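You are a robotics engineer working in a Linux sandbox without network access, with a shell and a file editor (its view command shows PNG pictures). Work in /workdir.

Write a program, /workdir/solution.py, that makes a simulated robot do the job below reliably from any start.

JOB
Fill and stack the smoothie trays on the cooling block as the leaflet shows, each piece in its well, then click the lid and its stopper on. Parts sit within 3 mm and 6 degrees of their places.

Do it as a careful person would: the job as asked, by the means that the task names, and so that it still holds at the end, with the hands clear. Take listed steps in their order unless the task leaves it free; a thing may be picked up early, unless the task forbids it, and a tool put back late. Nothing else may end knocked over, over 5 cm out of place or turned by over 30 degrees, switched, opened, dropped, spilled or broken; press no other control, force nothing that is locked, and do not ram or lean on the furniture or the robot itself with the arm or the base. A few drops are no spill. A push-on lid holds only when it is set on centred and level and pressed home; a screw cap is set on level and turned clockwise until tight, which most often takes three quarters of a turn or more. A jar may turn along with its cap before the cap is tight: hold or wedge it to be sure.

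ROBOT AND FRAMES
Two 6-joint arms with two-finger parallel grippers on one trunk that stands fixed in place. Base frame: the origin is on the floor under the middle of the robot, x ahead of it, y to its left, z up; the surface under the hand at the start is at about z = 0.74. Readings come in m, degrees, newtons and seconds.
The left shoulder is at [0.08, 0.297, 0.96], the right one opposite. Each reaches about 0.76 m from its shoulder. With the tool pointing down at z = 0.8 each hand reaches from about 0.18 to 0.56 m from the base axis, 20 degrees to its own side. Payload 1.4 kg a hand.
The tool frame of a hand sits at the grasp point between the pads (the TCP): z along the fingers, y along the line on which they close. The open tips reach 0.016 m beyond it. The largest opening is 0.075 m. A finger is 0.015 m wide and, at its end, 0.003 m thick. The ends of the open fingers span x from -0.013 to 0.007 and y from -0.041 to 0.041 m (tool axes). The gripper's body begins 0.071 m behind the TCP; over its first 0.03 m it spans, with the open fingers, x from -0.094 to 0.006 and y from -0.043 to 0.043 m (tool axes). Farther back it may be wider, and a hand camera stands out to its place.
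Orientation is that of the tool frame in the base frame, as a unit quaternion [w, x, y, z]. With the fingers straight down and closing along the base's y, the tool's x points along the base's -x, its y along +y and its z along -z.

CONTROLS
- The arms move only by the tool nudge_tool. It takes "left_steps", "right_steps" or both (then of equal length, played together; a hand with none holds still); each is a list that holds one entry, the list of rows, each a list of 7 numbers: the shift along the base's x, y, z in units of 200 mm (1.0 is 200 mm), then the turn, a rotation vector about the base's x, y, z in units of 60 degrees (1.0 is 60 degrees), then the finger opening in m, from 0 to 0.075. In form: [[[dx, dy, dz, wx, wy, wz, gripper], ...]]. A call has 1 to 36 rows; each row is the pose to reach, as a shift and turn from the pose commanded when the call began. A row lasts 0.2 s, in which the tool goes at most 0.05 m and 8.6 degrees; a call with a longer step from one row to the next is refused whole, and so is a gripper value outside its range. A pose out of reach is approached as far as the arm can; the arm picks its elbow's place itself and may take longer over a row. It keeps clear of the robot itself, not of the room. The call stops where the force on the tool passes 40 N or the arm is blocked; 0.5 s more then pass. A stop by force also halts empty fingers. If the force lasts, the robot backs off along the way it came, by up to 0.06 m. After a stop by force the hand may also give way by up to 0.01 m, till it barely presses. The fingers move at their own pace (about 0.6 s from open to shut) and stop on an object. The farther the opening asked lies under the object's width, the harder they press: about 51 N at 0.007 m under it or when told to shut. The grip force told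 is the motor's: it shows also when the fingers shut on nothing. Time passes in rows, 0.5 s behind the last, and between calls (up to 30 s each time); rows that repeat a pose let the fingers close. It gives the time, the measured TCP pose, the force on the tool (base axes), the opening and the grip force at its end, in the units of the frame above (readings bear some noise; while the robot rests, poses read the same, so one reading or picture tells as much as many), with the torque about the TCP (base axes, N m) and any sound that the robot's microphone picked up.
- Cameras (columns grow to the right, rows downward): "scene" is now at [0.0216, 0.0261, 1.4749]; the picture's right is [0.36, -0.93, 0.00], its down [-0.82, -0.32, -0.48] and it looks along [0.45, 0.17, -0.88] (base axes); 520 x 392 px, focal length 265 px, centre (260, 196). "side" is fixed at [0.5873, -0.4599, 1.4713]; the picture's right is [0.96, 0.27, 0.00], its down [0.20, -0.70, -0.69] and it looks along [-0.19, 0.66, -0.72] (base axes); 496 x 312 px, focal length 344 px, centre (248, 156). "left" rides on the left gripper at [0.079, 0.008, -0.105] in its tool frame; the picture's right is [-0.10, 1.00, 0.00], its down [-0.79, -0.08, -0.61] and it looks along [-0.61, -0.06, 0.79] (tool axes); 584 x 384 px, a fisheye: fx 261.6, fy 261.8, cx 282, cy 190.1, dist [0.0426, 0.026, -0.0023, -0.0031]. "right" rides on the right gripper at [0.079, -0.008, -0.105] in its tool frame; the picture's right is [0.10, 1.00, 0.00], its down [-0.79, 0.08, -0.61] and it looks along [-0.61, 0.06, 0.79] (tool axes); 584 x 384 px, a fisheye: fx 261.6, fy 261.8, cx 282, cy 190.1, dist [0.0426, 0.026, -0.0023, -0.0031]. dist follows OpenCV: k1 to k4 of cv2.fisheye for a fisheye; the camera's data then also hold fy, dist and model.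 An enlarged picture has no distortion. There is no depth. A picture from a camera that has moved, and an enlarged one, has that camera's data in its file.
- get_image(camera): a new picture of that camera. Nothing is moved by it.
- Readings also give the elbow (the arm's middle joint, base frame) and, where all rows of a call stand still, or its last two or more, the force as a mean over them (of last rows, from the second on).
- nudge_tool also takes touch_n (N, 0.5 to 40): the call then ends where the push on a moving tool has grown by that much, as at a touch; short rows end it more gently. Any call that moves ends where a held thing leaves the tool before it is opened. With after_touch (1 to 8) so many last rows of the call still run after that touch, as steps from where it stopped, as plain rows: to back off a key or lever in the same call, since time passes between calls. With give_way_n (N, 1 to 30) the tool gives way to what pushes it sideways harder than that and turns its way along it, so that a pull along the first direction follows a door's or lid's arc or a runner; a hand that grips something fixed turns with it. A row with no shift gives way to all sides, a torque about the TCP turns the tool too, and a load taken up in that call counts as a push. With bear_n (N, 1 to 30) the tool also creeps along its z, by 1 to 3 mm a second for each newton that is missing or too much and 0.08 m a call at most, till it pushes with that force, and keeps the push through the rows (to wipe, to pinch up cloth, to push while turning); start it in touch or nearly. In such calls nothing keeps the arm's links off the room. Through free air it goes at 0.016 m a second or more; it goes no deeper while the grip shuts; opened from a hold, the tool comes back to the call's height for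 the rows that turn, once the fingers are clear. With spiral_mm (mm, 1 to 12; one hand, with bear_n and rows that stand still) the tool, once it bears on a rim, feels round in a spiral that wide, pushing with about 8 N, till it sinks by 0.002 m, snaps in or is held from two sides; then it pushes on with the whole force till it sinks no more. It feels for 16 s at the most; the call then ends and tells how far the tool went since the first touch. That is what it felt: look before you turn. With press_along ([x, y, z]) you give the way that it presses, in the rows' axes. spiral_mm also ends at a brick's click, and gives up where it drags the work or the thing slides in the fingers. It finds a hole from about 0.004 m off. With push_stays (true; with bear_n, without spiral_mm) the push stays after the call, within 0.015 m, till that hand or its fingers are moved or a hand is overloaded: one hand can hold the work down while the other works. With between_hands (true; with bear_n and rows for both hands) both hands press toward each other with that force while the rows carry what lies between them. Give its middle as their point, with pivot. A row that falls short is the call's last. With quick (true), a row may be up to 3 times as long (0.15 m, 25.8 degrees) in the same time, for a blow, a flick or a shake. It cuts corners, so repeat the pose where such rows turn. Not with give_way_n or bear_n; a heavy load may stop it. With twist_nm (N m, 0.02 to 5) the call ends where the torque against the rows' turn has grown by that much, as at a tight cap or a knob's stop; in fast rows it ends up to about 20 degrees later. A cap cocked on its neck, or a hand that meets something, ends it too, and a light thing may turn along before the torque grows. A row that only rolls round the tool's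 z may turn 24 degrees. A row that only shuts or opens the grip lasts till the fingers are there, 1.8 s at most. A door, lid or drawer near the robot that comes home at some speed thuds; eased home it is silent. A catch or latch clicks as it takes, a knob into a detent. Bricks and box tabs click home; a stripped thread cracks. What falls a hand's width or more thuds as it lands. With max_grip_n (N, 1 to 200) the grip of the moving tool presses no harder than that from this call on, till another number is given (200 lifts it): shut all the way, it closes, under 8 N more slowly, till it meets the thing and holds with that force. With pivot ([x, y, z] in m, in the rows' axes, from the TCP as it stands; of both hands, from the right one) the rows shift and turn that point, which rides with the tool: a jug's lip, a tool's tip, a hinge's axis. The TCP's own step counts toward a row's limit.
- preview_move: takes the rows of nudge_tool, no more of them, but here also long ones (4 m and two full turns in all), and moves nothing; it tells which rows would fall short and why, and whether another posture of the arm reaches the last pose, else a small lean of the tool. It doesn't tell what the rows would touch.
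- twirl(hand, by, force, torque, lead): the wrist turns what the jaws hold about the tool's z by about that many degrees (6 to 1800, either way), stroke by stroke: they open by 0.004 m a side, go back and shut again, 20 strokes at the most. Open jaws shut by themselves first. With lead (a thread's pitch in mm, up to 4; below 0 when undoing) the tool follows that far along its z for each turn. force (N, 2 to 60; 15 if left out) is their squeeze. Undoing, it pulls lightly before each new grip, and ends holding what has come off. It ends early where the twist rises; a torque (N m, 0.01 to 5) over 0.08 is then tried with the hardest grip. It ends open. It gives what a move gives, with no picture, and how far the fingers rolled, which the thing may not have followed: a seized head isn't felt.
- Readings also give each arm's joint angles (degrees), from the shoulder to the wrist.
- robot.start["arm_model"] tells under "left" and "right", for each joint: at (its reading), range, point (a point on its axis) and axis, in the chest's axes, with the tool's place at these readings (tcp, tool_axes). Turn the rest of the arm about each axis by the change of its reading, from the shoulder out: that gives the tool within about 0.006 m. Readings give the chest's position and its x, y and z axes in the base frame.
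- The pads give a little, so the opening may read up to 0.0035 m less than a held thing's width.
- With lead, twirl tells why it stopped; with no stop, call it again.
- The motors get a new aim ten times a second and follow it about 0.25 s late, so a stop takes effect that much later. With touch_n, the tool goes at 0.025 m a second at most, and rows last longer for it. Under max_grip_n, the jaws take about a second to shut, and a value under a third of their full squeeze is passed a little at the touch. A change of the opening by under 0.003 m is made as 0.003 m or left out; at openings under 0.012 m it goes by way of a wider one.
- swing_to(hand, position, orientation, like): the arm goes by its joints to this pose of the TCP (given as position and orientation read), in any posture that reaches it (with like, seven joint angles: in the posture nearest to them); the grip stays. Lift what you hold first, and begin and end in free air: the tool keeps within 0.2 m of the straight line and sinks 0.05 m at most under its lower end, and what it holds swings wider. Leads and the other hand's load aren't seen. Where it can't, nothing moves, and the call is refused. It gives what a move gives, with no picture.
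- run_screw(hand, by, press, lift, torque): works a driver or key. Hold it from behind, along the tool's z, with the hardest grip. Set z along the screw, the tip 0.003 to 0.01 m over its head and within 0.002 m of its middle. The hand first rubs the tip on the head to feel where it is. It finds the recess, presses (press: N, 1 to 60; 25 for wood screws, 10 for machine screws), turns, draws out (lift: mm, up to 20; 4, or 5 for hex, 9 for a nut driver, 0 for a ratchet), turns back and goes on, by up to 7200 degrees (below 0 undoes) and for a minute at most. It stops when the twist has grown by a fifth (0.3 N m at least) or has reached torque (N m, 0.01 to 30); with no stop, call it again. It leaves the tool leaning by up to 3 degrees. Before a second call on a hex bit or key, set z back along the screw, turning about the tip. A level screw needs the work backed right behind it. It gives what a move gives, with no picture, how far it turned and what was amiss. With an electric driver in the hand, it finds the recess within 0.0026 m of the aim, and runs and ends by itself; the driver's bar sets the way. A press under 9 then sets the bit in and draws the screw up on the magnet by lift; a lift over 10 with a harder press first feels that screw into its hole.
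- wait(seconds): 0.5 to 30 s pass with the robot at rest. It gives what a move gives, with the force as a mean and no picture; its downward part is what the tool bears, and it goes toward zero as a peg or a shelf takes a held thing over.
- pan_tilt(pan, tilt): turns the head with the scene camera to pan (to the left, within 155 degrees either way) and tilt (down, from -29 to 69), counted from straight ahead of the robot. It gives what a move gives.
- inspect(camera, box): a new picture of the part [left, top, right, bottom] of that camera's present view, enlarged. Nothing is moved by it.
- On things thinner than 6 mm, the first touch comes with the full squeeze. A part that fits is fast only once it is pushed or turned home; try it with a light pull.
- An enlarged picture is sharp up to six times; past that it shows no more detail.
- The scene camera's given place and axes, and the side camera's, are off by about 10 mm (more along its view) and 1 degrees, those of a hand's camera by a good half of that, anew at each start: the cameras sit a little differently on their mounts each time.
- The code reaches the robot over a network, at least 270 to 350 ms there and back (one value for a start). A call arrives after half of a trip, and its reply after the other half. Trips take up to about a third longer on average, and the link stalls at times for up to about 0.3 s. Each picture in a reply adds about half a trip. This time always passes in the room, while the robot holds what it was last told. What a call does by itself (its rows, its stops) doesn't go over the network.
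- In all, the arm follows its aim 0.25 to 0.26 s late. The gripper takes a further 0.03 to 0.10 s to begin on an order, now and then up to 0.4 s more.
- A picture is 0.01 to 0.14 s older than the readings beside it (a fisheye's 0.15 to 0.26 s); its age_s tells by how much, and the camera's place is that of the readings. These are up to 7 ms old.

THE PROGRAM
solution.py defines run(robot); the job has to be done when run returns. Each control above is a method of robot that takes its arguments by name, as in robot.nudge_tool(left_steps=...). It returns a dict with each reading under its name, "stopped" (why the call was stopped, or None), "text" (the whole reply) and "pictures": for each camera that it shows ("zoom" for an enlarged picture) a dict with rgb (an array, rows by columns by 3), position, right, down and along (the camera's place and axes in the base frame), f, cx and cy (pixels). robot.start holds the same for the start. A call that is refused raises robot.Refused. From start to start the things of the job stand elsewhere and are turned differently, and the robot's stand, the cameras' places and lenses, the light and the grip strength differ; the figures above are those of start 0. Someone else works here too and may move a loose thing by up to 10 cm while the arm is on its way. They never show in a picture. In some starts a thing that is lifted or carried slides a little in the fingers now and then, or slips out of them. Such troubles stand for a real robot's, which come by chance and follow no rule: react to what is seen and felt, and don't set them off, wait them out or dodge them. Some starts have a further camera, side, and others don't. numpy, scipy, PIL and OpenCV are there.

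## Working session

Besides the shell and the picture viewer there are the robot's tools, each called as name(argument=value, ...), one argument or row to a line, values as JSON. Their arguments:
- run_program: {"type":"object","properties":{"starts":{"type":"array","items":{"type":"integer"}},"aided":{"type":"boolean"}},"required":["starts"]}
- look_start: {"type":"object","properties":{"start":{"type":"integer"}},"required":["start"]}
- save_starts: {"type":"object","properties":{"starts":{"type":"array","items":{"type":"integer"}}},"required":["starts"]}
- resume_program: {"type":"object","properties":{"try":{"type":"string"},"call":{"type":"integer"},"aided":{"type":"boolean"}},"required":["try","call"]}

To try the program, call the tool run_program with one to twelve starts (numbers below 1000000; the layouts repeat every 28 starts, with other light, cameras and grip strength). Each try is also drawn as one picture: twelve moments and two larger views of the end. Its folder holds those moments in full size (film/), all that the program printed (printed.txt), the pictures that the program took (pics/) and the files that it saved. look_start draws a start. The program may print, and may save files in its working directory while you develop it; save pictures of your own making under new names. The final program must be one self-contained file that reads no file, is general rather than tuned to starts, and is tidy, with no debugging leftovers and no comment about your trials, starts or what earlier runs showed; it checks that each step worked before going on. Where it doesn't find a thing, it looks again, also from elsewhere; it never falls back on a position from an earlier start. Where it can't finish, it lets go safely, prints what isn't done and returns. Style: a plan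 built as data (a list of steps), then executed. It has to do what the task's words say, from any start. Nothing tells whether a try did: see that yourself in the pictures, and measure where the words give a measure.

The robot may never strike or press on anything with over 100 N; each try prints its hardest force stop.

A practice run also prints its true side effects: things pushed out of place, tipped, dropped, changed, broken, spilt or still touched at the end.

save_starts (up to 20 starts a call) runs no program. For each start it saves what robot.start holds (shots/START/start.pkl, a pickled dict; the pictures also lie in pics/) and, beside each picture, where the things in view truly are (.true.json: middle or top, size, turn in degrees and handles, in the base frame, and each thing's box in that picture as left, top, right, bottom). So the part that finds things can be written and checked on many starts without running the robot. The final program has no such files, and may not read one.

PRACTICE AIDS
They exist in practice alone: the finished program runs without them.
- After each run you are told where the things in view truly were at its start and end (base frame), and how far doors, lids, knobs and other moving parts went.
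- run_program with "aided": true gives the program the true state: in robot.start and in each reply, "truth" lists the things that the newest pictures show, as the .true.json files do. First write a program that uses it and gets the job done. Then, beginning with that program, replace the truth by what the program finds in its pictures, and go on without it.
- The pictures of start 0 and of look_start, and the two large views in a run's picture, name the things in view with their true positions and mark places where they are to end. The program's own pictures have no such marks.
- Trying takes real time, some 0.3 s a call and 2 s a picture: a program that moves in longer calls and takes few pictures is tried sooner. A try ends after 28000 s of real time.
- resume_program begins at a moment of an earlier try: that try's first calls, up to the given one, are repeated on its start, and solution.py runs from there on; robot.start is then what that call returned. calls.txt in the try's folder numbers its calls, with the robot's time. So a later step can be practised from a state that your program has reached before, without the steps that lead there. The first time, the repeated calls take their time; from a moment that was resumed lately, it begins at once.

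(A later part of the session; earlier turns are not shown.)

```bash
cd /workdir && wc -l src/*.py && cat src/a_base.py src/b_parts.py
```

```text
  110 src/a_base.py
  138 src/b_parts.py
  310 src/c_vision.py
  106 src/d_chain.py
  210 src/e_arm.py
  317 src/f_room.py
  222 src/g_plan.py
  415 src/h_skills.py
   52 src/y_steps.py
 1880 total
"""Fill and stack the smoothie trays on the cooling block, then click the lid and its stopper on.

The head camera finds the parts by fitting their shapes to picture edges. Each arm is calibrated
against those parts with its hand camera, and every grasp and placement is aimed and checked by sight.
Poses are 4x4 matrices; lengths are in metres and angles in radians unless a name says otherwise.
"""
from collections import Counter, namedtuple
from contextlib import suppress
from dataclasses import dataclass, field
from itertools import product

import cv2
import numpy as np
from numpy.linalg import inv, norm
from scipy import ndimage
from scipy.optimize import least_squares
from scipy.spatial.transform import Rotation

DEG = np.pi / 180
X, Y, Z = np.eye(3)


class Setback(Exception):
    """A step did not work out; it may be tried again after a fresh look."""


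# ---------------------------------------------------------------- geometry

def rotation(vectors):
    vectors = np.array(vectors, float)
    return Rotation.from_rotvec(vectors.reshape(-1, 3)).as_matrix().reshape(*vectors.shape, 3)


def rotvec(matrix):
    return Rotation.from_matrix(matrix[..., :3, :3]).as_rotvec()


def frame(position=(0, 0, 0), axes=np.eye(3)):
    pose = np.zeros((*np.broadcast_shapes(np.shape(position)[:-1], np.shape(axes)[:-2]), 4, 4))
    pose[..., :3, :3], pose[..., :3, 3], pose[..., 3, 3] = axes, position, 1
    return pose


def turn(axis, angle):
    return frame(axes=rotation(np.multiply.outer(angle, axis)))


def moved(pose, shift=(0, 0, 0), spin=(0, 0, 0)):
    """The pose shifted, and turned about its own origin, in the outer frame's axes."""
    return frame(pose[..., :3, 3] + shift, rotation(spin) @ pose[..., :3, :3])


def difference(target, pose):
    """The shift and spin that take pose to target."""
    return target[..., :3, 3] - pose[..., :3, 3], rotvec(target @ inv(pose))


def transform(pose, points):
    shift = pose[:3, 3] if pose.ndim == 2 else pose[..., None, :3, 3]
    return np.asarray(points) @ np.swapaxes(pose[..., :3, :3], -1, -2) + shift


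def tilt_of(pose):
    return np.arccos(np.clip(np.abs(pose[..., 2, 2]), 0, 1))


def yaw_of(pose):
    return np.arctan2(pose[1, 0], pose[0, 0])


def level(position, yaw=0.0):
    return frame(position, rotation(Z * yaw))


def unit(vectors):
    return vectors / np.maximum(norm(vectors, axis=-1, keepdims=True), 1e-12)


def circle(radius, z, centre=(0, 0), count=24):
    """Points and outward normals of a level circle."""
    angles = np.arange(count) * 2 * np.pi / count
    normals = np.c_[np.cos(angles), np.sin(angles), np.zeros(count)]
    return normals * radius + [*centre, z], normals


def rectangle(half, corner, z, centre=(0, 0), spacing=0.005):
    """Points and outward normals of the straight sides of a level rectangle with rounded corners."""
    points, normals = [], []
    for normal in (X, Y, -X, -Y):
        along = np.cross(Z, normal)
        length = np.abs(along[:2]) @ half - corner
        for step in np.linspace(-length, length, int(2 * length / spacing) + 1):
            points.append(normal * (np.abs(normal[:2]) @ half) + along * step + [*centre, z])
            normals.append(normal)
    return np.array(points), np.array(normals)


def lathe(profile, count=24):
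    return np.vstack([circle(radius, z, count=count)[0] for radius, z in profile])


def box(low, high):
    return np.array(list(product(*zip(low, high))), float)


def tiles(low, high, size=0.04):
    """A box cut into smaller ones, side by side."""
    xs, ys = (np.linspace(low[k], high[k], int((high[k] - low[k]) / size) + 2) for k in (0, 1))
    return [box((xs[i], ys[j], low[2]), (xs[i + 1], ys[j + 1], high[2]))
            for i, j in product(range(len(xs) - 1), range(len(ys) - 1))]

# ---------------------------------------------------------------- the parts

TABLE_Z = 0.74
BOARD_Z = TABLE_Z + 0.010
RIM_HALF = np.array([0.090, 0.0625])
WALL = 0.003
BLOCK_HEIGHT = 0.030
TRAY_HEIGHT = 0.036
TRAY_PITCH = 0.031
WELL_RIDGE_Z, WELL_FLOOR_Z = -0.0253, -0.0286
WELLS = {"middle": (0, 0), "round 1": (-0.052, 0.027), "round 2": (0.052, -0.027),
         "long 1": (0.050, 0.029), "long 2": (-0.050, -0.029)}
LID_HEIGHT = 0.007
KNOB_RADIUS, KNOB_HEIGHT, HOLE_RADIUS = 0.019, 0.014, 0.0062

# Each material lies along a streak in (log R/G, log G/B), counted from the table's colour: end, end, width.
COLOURS = {
    "grey": ((-0.01, 0.01), (0.08, -0.06), 0.05),
    "wood": ((0.16, 0.22), (0.29, 0.48), 0.035),
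    "banana": ((0.08, 0.17), (0.14, 0.42), 0.04),
    "nut": ((0.27, 0.22), (0.42, 0.41), 0.04),
    "apricot": ((0.56, 0.48), (0.68, 1.08), 0.08),
    "date": ((0.22, 0.0), (0.46, 0.12), 0.055),
    "pink": ((0.30, -0.13), (0.75, -0.24), 0.08),
    "yellow": ((0.22, 0.72), (0.33, 1.85), 0.08),
    "green": ((-0.20, 0.20), (-0.67, 0.66), 0.09),
    "blue": ((-0.20, -0.33), (-0.80, -0.62), 0.12),
}


@dataclass(eq=False)
class Shape:
    """A part's look: convex solids seen by their outline, and level edges that are bright on their inner side."""
    colour: str
    radius: float
    solids: list = field(default_factory=list)
    edges: list = field(default_factory=list)
    roughness: float = 0.00018


def inward(edge):
    return edge[0], -edge[1]


def rim_edges():
    return [rectangle(RIM_HALF, 0.008, 0), inward(rectangle(RIM_HALF - WALL, 0.006, 0))]


def well_edges():
    edges = []
    for name, centre in WELLS.items():
        if name.startswith("long"):
            edges += [rectangle((0.0240, 0.0140), 0.006, WELL_RIDGE_Z, centre, 0.007),
                      inward(rectangle((0.0218, 0.0118), 0.004, WELL_RIDGE_Z, centre, 0.007))]
        else:
            edges += [circle(0.0194, WELL_RIDGE_Z, centre, 16), inward(circle(0.0172, WELL_RIDGE_Z, centre, 16))]
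    return edges


def mirrored(profile):
    return profile + [(radius, -z) for radius, z in profile if z]


OBLONG = np.array([(x, size * side * y, size * z) for side in (1, -1)
                   for size, x in mirrored([(1, 0), (0.96, 0.006), (0.82, 0.0146), (0.39, 0.020)])
                   for y, z in mirrored([(0.010, 0.0005), (0.0072, 0.0055), (0.003, 0.008)])])
SHAPES = {
    "block": Shape("blue", 0.11, edges=rim_edges()),
    "yellow tray": Shape("yellow", 0.11, edges=rim_edges() + well_edges()),
    "green tray": Shape("green", 0.11, edges=rim_edges() + well_edges()),
    "pink tray": Shape("pink", 0.11, edges=rim_edges() + well_edges()),
    "lid": Shape("grey", 0.11, edges=[rectangle(RIM_HALF, 0.008, 0, spacing=0.003), circle(KNOB_RADIUS, KNOB_HEIGHT - 0.001),
                                      inward(circle(HOLE_RADIUS, KNOB_HEIGHT - 0.0008))]),
    "banana": Shape("banana", 0.018, [lathe(mirrored([(0.0149, 0.0077), (0.0132, 0.010)]))],
                    [circle(0.0148, 0.0077, count=40), circle(0.0132, 0.010, count=60)], 0.0004),
    "apricot": Shape("apricot", 0.017, [lathe(mirrored([(0.015, 0.001), (0.0143, 0.0038), (0.0108, 0.008)]))], [], 0.0003),
    "date": Shape("date", 0.021, [OBLONG * [1, 0.955, 1]], [], 0.0003),
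    "nut": Shape("nut", 0.021, [OBLONG * 1.005], [], 0.0003),
    "stopper": Shape("blue", 0.016, [lathe([(0.011, 0), (0.011, 0.00325), (0.00725, 0.0053)]),
                                     lathe([(0.00725, 0.003), (0.0069, 0.0153), (0.0061, 0.016)]),
                                     lathe([(0.0046, -0.0053), (0.0059, -0.0041), (0.0059, 0.001)])]),
}
KNOB_RINGS = [circle(radius, z, count=60) for radius, z in ((KNOB_RADIUS, -KNOB_HEIGHT), (KNOB_RADIUS, -0.0014), (0.0176, 0), (0.0073, 0))]
KNOB = Shape("grey", KNOB_RADIUS, edges=KNOB_RINGS + [inward(ring) for ring in KNOB_RINGS], roughness=0.00012)
TRAYS = ("yellow tray", "green tray", "pink tray")
PIECES = ("banana", "apricot", "date", "nut")
SMALL = (*PIECES, "stopper")
ROUND = ("banana", "apricot", "stopper")
TOPPLED = 48 * DEG
TOPPLED_REST = {"banana": [79], "apricot": [75], "date": [64], "nut": [64], "stopper": [40, 109]}


def tray_body(height, floor_z):
    (long, short), body = RIM_HALF, tiles((*-RIM_HALF, -height), (*RIM_HALF, floor_z))
    walls = tiles((-long, short - WALL, floor_z), (long, short, 0)) + tiles((long - WALL, -short, floor_z), (long, short, 0))
    return body + walls + [wall * [-1, -1, 1] for wall in walls]


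# The room that each part takes up, as convex solids.
BODIES = {
    **{kind: SHAPES[kind].solids for kind in PIECES},
    "stopper": SHAPES["stopper"].solids + [lathe([(0.005, -0.0063), (0.006, 0)])],
    **{kind: tray_body(TRAY_HEIGHT, WELL_FLOOR_Z) for kind in TRAYS},
    "block": tray_body(BLOCK_HEIGHT, -0.0055),
    "lid": tiles((*-RIM_HALF, -LID_HEIGHT), (*RIM_HALF, 0)) + [lathe([(KNOB_RADIUS, 0), (KNOB_RADIUS, KNOB_HEIGHT)])],
    "holder": [lathe([(0.011, -0.004), (0.011, 0.004)])],
}

# Cross-sections of a finger in the tool frame: z, least x, greatest x, inner and outer face beyond the pad.
FINGER = np.array([(0.016, -0.0054, 0.0060, 0.0, 0.00275), (-0.0118, -0.0298, 0.0065, 0.00016, 0.0074),
                   (-0.044, -0.058, 0.0070, 0.00036, 0.0204), (-0.058, -0.092, 0.0070, 0.0004, 0.027)])
TIPS = np.array([0, 0, 0.016])
WIDEST = 0.075
PALM = box((-0.094, -0.047, -0.087), (0.007, 0.047, -0.054))
HAND_CAMERA = lathe([(0.0, -0.092), (0.021, -0.098), (0.026, -0.115)], 8) + 0.079 * X


def finger_solids(gap, sections=FINGER):
    rings = [[(x, gap / 2 + y, z) for x in (low, high) for y in faces] for z, low, high, *faces in sections]
    return [np.vstack(pair) * [1, side, 1] for pair in zip(rings, rings[1:]) for side in (1, -1)]




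# ---------------------------------------------------------------- the surroundings

BOARD_HALF = np.array([0.164, 0.144])
USUAL_TOP = {"block": TABLE_Z + BLOCK_HEIGHT, "lid": BOARD_Z + LID_HEIGHT, **dict.fromkeys(TRAYS, BOARD_Z + TRAY_HEIGHT)}
FLOOR_Z = {"block": -0.0055, **dict.fromkeys(TRAYS, WELL_FLOOR_Z), "lid": 0.0}
RISE = {"block": 0.0, **dict.fromkeys(TRAYS, TRAY_PITCH), "lid": 0.004}
FOOT = {**dict.fromkeys(TRAYS, 0.005), "lid": 0.003, "stopper": 0.0053}
HEAD_POSES = [(18, 58), (-25, 55), (50, 55)]

# The plate that carries the arms, and the leaflet that leans back behind the board (from the board's middle).
PLATE_EDGE, PLATE_TOP = 0.16, 0.87
PLATE = box((-0.2, -0.42, TABLE_Z), (PLATE_EDGE, 0.42, PLATE_TOP))
LEAFLET = [box((0.185 + 0.54 * z, 0.05, z), (0.2 + 0.54 * z, 0.49, z + 0.02)) for z in np.arange(0, 0.3, 0.02)]
```

```bash
cd /workdir && cat src/c_vision.py src/d_chain.py
```

```text
# ---------------------------------------------------------------- seeing

Fit = namedtuple("Fit", "pose support covariance")


def chroma(rgb):
    logs = np.log(rgb + 8)
    return logs[..., :2] - logs[..., 1:]


def colour_distance(tone, colour):
    start, end, width = COLOURS[colour]
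    streak = np.subtract(end, start)
    offset = tone - start
    share = np.clip(offset @ streak / (streak @ streak), 0, 1)
    return norm(offset - share[..., None] * streak, axis=-1) / width


def closeness(distance, tolerance=1.3):
    return 1 / (1 + (distance / tolerance) ** 4)


class View:
    """An enlarged (distortion-free) picture, its camera's pose and the table's colour in that camera."""

    def __init__(self, picture, pose, cast):
        self.rgb = cv2.GaussianBlur(picture["rgb"].astype(np.float32), (0, 0), 0.7)
        self.focal = picture["f"]
        self.centre = np.array([picture["cx"], picture["cy"]]) - 0.5
        self.pose = pose
        self.cast = cast
        self.hidden = np.zeros(self.rgb.shape[:2], bool)

    def project(self, points):
        local = transform(inv(self.pose), points)
        return local[..., :2] / np.maximum(local[..., 2:], 0.005) * self.focal + self.centre

    def rays(self, pixels):
        flat = (np.asarray(pixels, float) - self.centre) / self.focal
        return np.concatenate([flat, np.ones_like(flat[..., :1])], -1) @ self.pose[:3, :3].T

    def on_plane(self, pixels, z):
        rays = self.rays(pixels)
        return self.pose[:3, 3] + rays * (z - self.pose[2, 3]) / rays[..., 2:]

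    def scale(self, point):
        """Pixels per metre at a point."""
        return self.focal / max(transform(inv(self.pose), point)[2], 0.03)

    def shows(self, pixels):
        height, width = self.hidden.shape
        columns, rows = np.round(pixels).astype(int).T
        inside = (columns > 2) & (rows > 2) & (columns < width - 3) & (rows < height - 3)
        return inside & ~self.hidden[rows.clip(0, height - 1), columns.clip(0, width - 1)]

    def sample(self, pixels):
        return cv2.remap(self.rgb, pixels.astype(np.float32), None, cv2.INTER_LINEAR, borderMode=cv2.BORDER_REPLICATE)

    def likeness(self, rgb, colour):
        return closeness(colour_distance(chroma(rgb) - self.cast, colour))

    def unlikeness(self, rgb, colour):
        """The distance from a colour, counting less in deep shadow."""
        if colour == "dark":
            return np.zeros(rgb.shape[:-1])
        return colour_distance(chroma(rgb) - self.cast, colour) / np.hypot(1, 45 / (rgb.mean(-1) + 8))

    def mask(self, colour, blur=0.8):
        return (self.likeness(cv2.GaussianBlur(self.rgb, (0, 0), blur), colour) > 0.5) & ~self.hidden

    def cover(self, solids, pose=np.eye(4)):
        """The pixels that convex solids at this pose take up."""
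        covered = np.zeros(self.hidden.shape, np.uint8)
        for solid in solids:
            pixels = np.round(self.project(transform(pose, solid)).clip(-3e4, 3e4)).astype(np.int32)
            cv2.fillConvexPoly(covered, cv2.convexHull(pixels), 1)
        return covered > 0


def outline_samples(view, solids, pose, spacing):
    """Points along the joint outline of convex solids, with their outward normals in the picture."""
    hulls = []
    for solid in solids:
        corners = transform(pose, solid)
        pixels = view.project(corners)
        order = cv2.convexHull(pixels.astype(np.float32), returnPoints=False)[:, 0]
        sides = np.roll(pixels[order], -1, 0) - pixels[order]
        hulls.append((corners[order], pixels[order], unit(sides[:, ::-1] * [1, -1]), norm(sides, axis=1)))
    points, normals = [], []
    for hull in hulls:
        corners, _, outward, lengths = hull
        ends = np.cumsum(lengths)
        marks = np.arange(0, ends[-1], max(spacing * view.scale(pose[:3, 3]), 1.5))
        side = np.searchsorted(ends, marks, "right")
        share = ((ends[side] - marks) / lengths[side])[:, None]
        spots = corners[side] * share + np.roll(corners, -1, 0)[side] * (1 - share)
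        free = np.ones(len(spots), bool)
        for other in hulls:
            if other is not hull:
                free &= ((view.project(spots)[:, None] - other[1]) * other[2]).sum(-1).max(1) > 1
        points.append(spots[free])
        normals.append(outward[side][free])
    return np.vstack(points), np.vstack(normals)


def edge_samples(view, edges, pose):
    """Points along level edges that no wall hides, with their outward normals in the picture."""
    local, outward = (np.vstack(part) for part in zip(*edges))
    eye = inv(pose)[:3] @ view.pose[:, 3]
    at_rim = local + (eye - local) * (local[:, 2:] / (local[:, 2:] - eye[2]))
    seen = (local[:, 2] >= 0) | (np.abs(at_rim[:, :2]) < RIM_HALF - 2 * WALL).all(1)
    local, outward = local[seen], outward[seen]
    pixels = view.project(transform(pose, local))
    along = unit(view.project(transform(pose, local + 1e-4 * np.cross(outward, Z))) - pixels)
    return transform(pose, local), along[:, ::-1] * [1, -1]


def samples(view, shape, pose):
    if not shape.solids:
        return edge_samples(view, shape.edges, pose)
    found = [outline_samples(view, shape.solids, pose, 0.0012)]
    facing = unit(view.pose[:3, 3] - pose[:3, 3]) @ pose[:3, 2]
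    if shape.edges and abs(facing) > 0.35:
        found.append(edge_samples(view, shape.edges, pose @ turn(X, np.pi * (facing < 0))))
    return [np.vstack(part) for part in zip(*found)]


def edge_candidates(view, shape, pixels, normals, reach, flank, keep=5):
    """For each sample the likeliest offsets of the shape's edge along its normal, and their weights."""
    steps = np.linspace(-reach, reach, int(np.clip(4 * reach, 17, 101)))
    spots = pixels[:, None] + normals[:, None] * steps[:, None]
    along = normals[:, None, ::-1] * [1, -1]

    def colour_at(step):
        return sum(view.sample(spots + step * normals[:, None] + side * flank * along) for side in (-0.8, 0, 0.8)) / 3

    before, behind = colour_at(-0.8), colour_at(0.8)
    slope = norm(before - behind, axis=-1)
    rise, fall = slope - np.roll(slope, 1, 1), slope - np.roll(slope, -1, 1)
    peaks = (rise >= 0) & (fall > 0)
    peaks[:, [0, -1]] = False
    inner, outer = colour_at(-flank)[peaks], colour_at(flank)[peaks]
    inner_off, outer_off = view.unlikeness(inner, shape.colour), view.unlikeness(outer, shape.colour)
    contrast = 1 - 0.92 * closeness(outer_off)
    if shape.edges:
        contrast = np.maximum(contrast, (before - behind).sum(-1)[peaks] > 0)
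    elif shape.colour == "dark":
        beyond = np.minimum(outer, colour_at(3 * flank)[peaks])
        contrast = np.tanh(((beyond - inner).mean(-1).clip(0) / (0.25 * view.rgb[::8, ::8].mean())) ** 2)
    weights = np.zeros(slope.shape)
    weights[peaks] = (np.tanh((slope[peaks] / (0.05 * inner.mean(-1) + 2)) ** 2)
                      * closeness(inner_off, np.hypot(1.3, 0.4 * outer_off)) * contrast)
    offsets = steps + peaks * (steps[1] - steps[0]) * 0.5 * (rise - fall) / (np.abs(rise + fall) + 1e-6)
    best = np.argsort(-weights, axis=1)[:, :keep]
    return np.take_along_axis(offsets, best, 1), np.take_along_axis(weights, best, 1)


def edge_terms(view, shape, pose, reach):
    """What one view offers to a fit: how each edge sample moves with the pose, and its candidates."""
    points, normals = samples(view, shape, pose)
    pixels = view.project(points)
    shown = view.shows(pixels)
    if shown.sum() < 8:
        return None
    points, normals, pixels = points[shown], normals[shown], pixels[shown]
    scale = view.scale(pose[:3, 3])
    by_shift = np.stack([((view.project(points + 1e-5 * axis) - pixels) * normals).sum(1) for axis in (X, Y, Z)], 1) * 1e5
    jacobian = np.hstack([by_shift, np.cross(points - pose[:3, 3], by_shift)])
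    noise = max(0.5, scale * shape.roughness)
    reach = max(reach * scale, 4 * noise)
    flank = 3.5 if shape.solids else np.clip(0.0008 * scale, 1.5, 3.5)
    offsets, weights = edge_candidates(view, shape, pixels, normals, reach, flank)
    return jacobian, normals, offsets, weights, reach, noise


def best_change(terms, stiffness, gone, guesses):
    """From several guesses, climb to the change of pose that brings most samples onto a candidate edge."""
    changes = guesses
    for width in np.geomspace(0.35, 0.08, 8):
        system, pull, support = np.diag(stiffness)[None], -stiffness * gone, 0
        for jacobian, offsets, weights, reach, noise in terms:
            sigma = max(width * reach, noise)
            near = weights * np.exp(-0.5 * np.minimum(((offsets - (changes @ jacobian.T)[..., None]) / sigma) ** 2, 60))
            total = near.sum(-1) + 1e-9
            trust = total / (total + 0.3) / (2 * sigma) ** 2
            system = system + jacobian.T @ (jacobian * trust[..., None])
            pull = pull + (trust * (near * offsets).sum(-1) / total) @ jacobian
            support = support + near.max(-1).mean(-1) / len(terms)
        changes = np.linalg.solve(system, pull[..., None])[..., 0]
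    best = np.argmax(support - 0.005 * (gone + changes) ** 2 @ stiffness)
    return changes[best], float(support[best]), system[best]


def fit(views, shape, start, spread, reach, slack=0.0015):
    """Fit a shape's pose to the edges in some views.

    spread: how far the pose may lie from start (three shifts, three spins); reach: how far edges are sought;
    slack: how far the views after the first may be displaced. support is the share of edges that were found.
    """
    pose, count = start, 4 + 2 * len(views)
    spread = np.r_[spread, [slack] * (count - 6)]
    lever = np.r_[1, 1, 1, [shape.radius] * 3, [1] * (count - 6)]
    step, support, system = np.zeros(count), 0.0, None
    scatter = np.random.default_rng(0).normal(size=(24, count)) * (np.arange(24) > 0)[:, None]
    for reach in [reach * 0.4 ** k for k in range(6) if k < 2 or reach * 0.4 ** k > 0.0007] + [0]:
        terms = []
        for index, view in enumerate(views):
            centre, shift = view.centre, np.zeros((2, count))
            if index:
                shift[:, 4 + 2 * index:6 + 2 * index] = view.scale(pose[:3, 3]) * np.eye(2)
            view.centre = centre + shift @ step
            term = edge_terms(view, shape, pose, reach)
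            view.centre = centre
            if term:
                terms.append((np.pad(term[0], ((0, 0), (0, count - 6))) + term[1] @ shift, *term[2:]))
        if not terms:
            return Fit(pose, 0.0, np.diag(spread[:6] ** 2))
        guesses = scatter[:24 if reach > 0.0025 else 1] * np.minimum(spread, 0.4 * reach / lever)
        gone = np.r_[np.concatenate(difference(pose, start)), step[6:]]
        change, support, system = best_change(terms, spread ** -2, gone, guesses)
        pose, step = moved(pose, change[:3], change[3:6]), step + change
    return Fit(pose, support, inv(system)[:6, :6])


def support_of(found):
    return found.support


def freedom(shift, tilt, yaw, height=None):
    return np.array([shift, shift, shift if height is None else height, tilt * DEG, tilt * DEG, yaw * DEG])


def blobs(mask, opening=3):
    """The pixels of each patch of a mask, largest first."""
    disc = cv2.getStructuringElement(cv2.MORPH_ELLIPSE, (opening, opening))
    labels, _ = ndimage.label(cv2.morphologyEx(mask.astype(np.uint8), cv2.MORPH_OPEN, disc))
    found = [np.argwhere(labels[window] == index + 1)[:, ::-1] + [window[1].start, window[0].start]
             for index, window in enumerate(ndimage.find_objects(labels))]
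    return sorted(found, key=len, reverse=True)


def match_box(view, pixels, top_z, depth):
    """The level pose of a tray-sized box that best covers these pixels, and their overlap."""
    patch = np.zeros(view.hidden.shape, bool)
    patch[pixels[:, 1], pixels[:, 0]] = True
    patch = ndimage.binary_fill_holes(patch)

    def overlap(guess):
        covered = view.cover([box((*-RIM_HALF, -depth), (*RIM_HALF, 0))], level((*guess[:2], top_z), guess[2]))
        return (covered & patch).sum() / (covered | patch).sum()

    middle = view.on_plane(pixels.mean(0), top_z - depth / 2)
    best = max((np.r_[middle[:2], yaw] for yaw in np.arange(0, 180, 10) * DEG), key=overlap)
    for step in (0.008, 0.008, 0.004, 0.004, 0.002, 0.002):
        for axis in (X, Y, 10 * Z):
            best = max((best, best + step * axis, best - step * axis), key=overlap)
    return level((*best[:2], top_z), best[2]), overlap(best)


def from_above(view, centre, half, z, cell):
    """The picture laid onto a level square of the world (rows along y, columns along x), and its points."""
    steps = np.arange(-half, half + cell / 2, cell)
    points = np.stack([*np.meshgrid(centre[0] + steps, centre[1] + steps), np.full((len(steps),) * 2, z)], -1)
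    return view.sample(view.project(points)), points


def lid_guesses(view, centre, half, z, cell=0.0025, count=4):
    """Level poses at which a bright, colourless rectangle of the lid's size stands out."""
    rgb, points = from_above(view, centre, half, z, cell)
    pale = np.log(rgb.min(-1) + 8) + 0.2 * view.likeness(rgb, "grey")
    long, short = np.round(RIM_HALF / cell).astype(int)
    found = []
    for degrees in range(0, 180, 3):
        warp = cv2.getRotationMatrix2D(((len(pale) - 1) / 2,) * 2, degrees, 1)
        turned = cv2.warpAffine(pale, warp, pale.shape, borderMode=cv2.BORDER_REPLICATE)
        score = 1
        for axis, offset, window in ((1, long, (1, 2 * short)), (0, short, (2 * long, 1))):
            drop = np.roll(turned, 1, axis) - np.roll(turned, -1, axis)
            for sign in (1, -1):
                side = cv2.blur(np.tanh(sign * drop / 0.15), window).clip(0, 1)
                score = score * (0.1 + np.roll(side, -sign * offset, axis))
        _, best, _, spot = cv2.minMaxLoc(score)
        column, row = np.round(cv2.invertAffineTransform(warp) @ [*spot, 1]).astype(int).clip(0, len(pale) - 1)
        found.append((best, level(points[row, column], degrees * DEG)))
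    return [pose for _, pose in sorted(found, key=lambda entry: -entry[0])[:count]]


def commonest_tone(tones, tone):
    """The densest spot among the tones around the given one."""
    for width in np.geomspace(0.08, 0.02, 16):
        tone = np.average(tones, 0, np.exp(-0.5 * (norm(tones - tone, axis=1) / width) ** 2) + 1e-12)
    return tone


def cast_like(view, overview):
    """The table's colour in one camera, from the places that a camera of known cast sees too."""
    height, width = view.hidden.shape
    pixels = np.mgrid[4:width:8, 4:height:8].reshape(2, -1).T
    pixels = pixels[view.shows(pixels)]
    others = overview.project(view.on_plane(pixels, BOARD_Z))
    here, there = view.sample(pixels[None])[0], overview.sample(others[None])[0]
    plain = overview.shows(others) & (overview.likeness(there, "grey") > 0.5) & (here.max(1) < 250)
    return overview.cast + commonest_tone(chroma(here[plain]) - chroma(there[plain]), np.zeros(2))


def camera_pose(picture):
    axes = np.c_[picture["right"], picture["down"], picture["along"]]
    return frame(picture["position"], rotation(rotvec(axes)))

# ---------------------------------------------------------------- an arm's links

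# Joints: azimuth, shoulder, elbow, wrist, side, roll.
AZIMUTH, SHOULDER, ELBOW, WRIST, SIDE, ROLL = range(6)
LOWEST = np.array([-115, -25, 35, -85, -60, -114]) * DEG
HIGHEST = np.array([115, 85, 165, 85, 60, 114]) * DEG
SPARE = np.array([5, 5, 9, 2.3, 5, 3]) * DEG
ARM_BASES = {"left": (0.06, 0.3, 0.96), "right": (0.06, -0.3, 0.96)}
SHOULDER_OUT, UPPER_ARM, FOREARM, WRIST_LINK, HAND_LINK, TCP_ASIDE = 0.02, 0.264, 0.25224, 0.074, 0.1663, 0.044
FOREARM_BEND = 13.76 * DEG


def forward(joints):
    """Tool poses, from the arm's base, for joint angles."""
    azimuth, shoulder, elbow, wrist, side, roll = np.moveaxis(np.asarray(joints)[..., None], -2, 0)
    pitch = shoulder + elbow + wrist
    links = ((UPPER_ARM, shoulder), (FOREARM, shoulder + elbow - FOREARM_BEND), (WRIST_LINK, pitch))
    reach = SHOULDER_OUT * X + sum(length * (np.sin(angle) * X + np.cos(angle) * Z) for length, angle in links)
    swing = rotation(azimuth * Z)
    axes = swing @ rotation(pitch * Y) @ rotation(-side * X) @ rotation(roll * Z)
    return frame((swing @ reach[..., None])[..., 0] + axes @ [TCP_ASIDE, 0, HAND_LINK], axes)


def inverse(poses):
    """Joint angles for tool poses; for a pose that is too far, the elbow ends just beyond its limit."""
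    axes = poses[..., :3, :3]
    x, y, z = np.moveaxis(poses[..., :3, 3] - axes @ [TCP_ASIDE, 0, HAND_LINK], -1, 0)
    azimuth = np.arctan2(y, x)
    local = rotation(-azimuth[..., None] * Z) @ axes
    pitch = np.arctan2(local[..., 0, 2], local[..., 2, 2]) % (2 * np.pi)
    out, up = np.hypot(x, y) - SHOULDER_OUT - WRIST_LINK * np.sin(pitch), z - WRIST_LINK * np.cos(pitch)
    cosine = (out ** 2 + up ** 2 - UPPER_ARM ** 2 - FOREARM ** 2) / (2 * UPPER_ARM * FOREARM)
    cosine = cosine.clip(-1, np.cos(LOWEST[ELBOW] - FOREARM_BEND - DEG))
    bend = np.arccos(cosine)
    shoulder = np.arctan2(out, up) - np.arctan2(FOREARM * np.sin(bend), UPPER_ARM + FOREARM * cosine)
    elbow = bend + FOREARM_BEND
    return np.stack([azimuth, shoulder, elbow, pitch - shoulder - elbow, np.arcsin(local[..., 1, 2].clip(-1, 1)),
                     np.arctan2(local[..., 1, 0], local[..., 1, 1])], -1)


def joint_margin(joints):
    return np.minimum(joints - LOWEST, HIGHEST - joints).min(-1)


def raised(joints, heights):
    return inverse(moved(forward(joints), np.multiply.outer(heights, Z))).clip(LOWEST - DEG, HIGHEST + DEG)


def derivative(function, at, step=1e-5):
    here = function(at)
    return here, np.array([function(at + step * axis) - here for axis in np.eye(len(at))]).T / step


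class Calibration:
    """Where the tool and its camera truly are for given motor readings, refined by every sighting."""

    # Joint zeros, base shift, base tilt, camera turn about the fingertips, sag of five links.
    TYPICAL = np.r_[[0] * 9, np.array([0, -0.95, 0, 0, 0, 0.45, 0.2, 0.4, 0.73, 0.93]) * DEG]
    SPREAD = np.r_[np.array([1.3, 0.25, 0.25, 2.6, 1.6, 2.6]) * DEG, 0.010, 0.010, 0.002,
                   np.array([0.25, 0.3, 0.25, 0.6, 0.15, 0.15, 0.15, 0.2, 0.2, 0.2]) * DEG]
    SHIFT_PER_WRIST_ZERO = 0.26

    def __init__(self, base, mount):
        self.base, self.mount = frame(base), mount
        self.values, self.covariance = self.TYPICAL.copy(), np.diag(self.SPREAD ** 2)

    def stand(self, values):
        return moved(self.base, values[6:9] + self.SHIFT_PER_WRIST_ZERO * values[WRIST] * X, (*values[9:11], 0))

    @staticmethod
    def deviation(joints, values):
        _, shoulder, elbow, wrist, side, _ = np.moveaxis(joints, -1, 0)
        forearm, pitch, sag = np.sin(shoulder + elbow - FOREARM_BEND), shoulder + elbow + wrist, values[14:]
        return values[:6] + np.stack([0 * side, sag[0] * np.sin(shoulder) + sag[1] * forearm, sag[2] * forearm,
                                      sag[3] * np.sin(pitch), sag[4] * np.sin(side) * np.cos(pitch), 0 * side], -1)

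    def tool(self, joints, values=None):
        values = self.values if values is None else values
        return self.stand(values) @ forward(joints + self.deviation(joints, values))

    def camera(self, joints, values=None):
        values = self.values if values is None else values
        return self.tool(joints, values) @ frame(TIPS, rotation(values[11:14])) @ frame(-TIPS) @ self.mount

    def joints(self, poses):
        true = inverse(inv(self.stand(self.values)) @ poses)
        return true - self.deviation(true - self.values[:6], self.values)

    def learn(self, joints, seen, known, covariance):
        """Take in that a thing whose pose is known was seen so from the camera. False if that can't be."""
        def mismatch(values):
            return np.concatenate(difference(self.camera(joints, values) @ seen, known))

        values = self.values
        for _ in range(3):
            residual, jacobian = derivative(mismatch, values)
            residual = residual + jacobian @ (self.values - values)
            weight = inv(jacobian @ self.covariance @ jacobian.T + covariance)
            gain = self.covariance @ jacobian.T @ weight
            values = self.values - gain @ residual
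        if residual @ weight @ residual > 30:
            return False
        self.values, self.covariance = values, self.covariance - gain @ jacobian @ self.covariance
        return True
```

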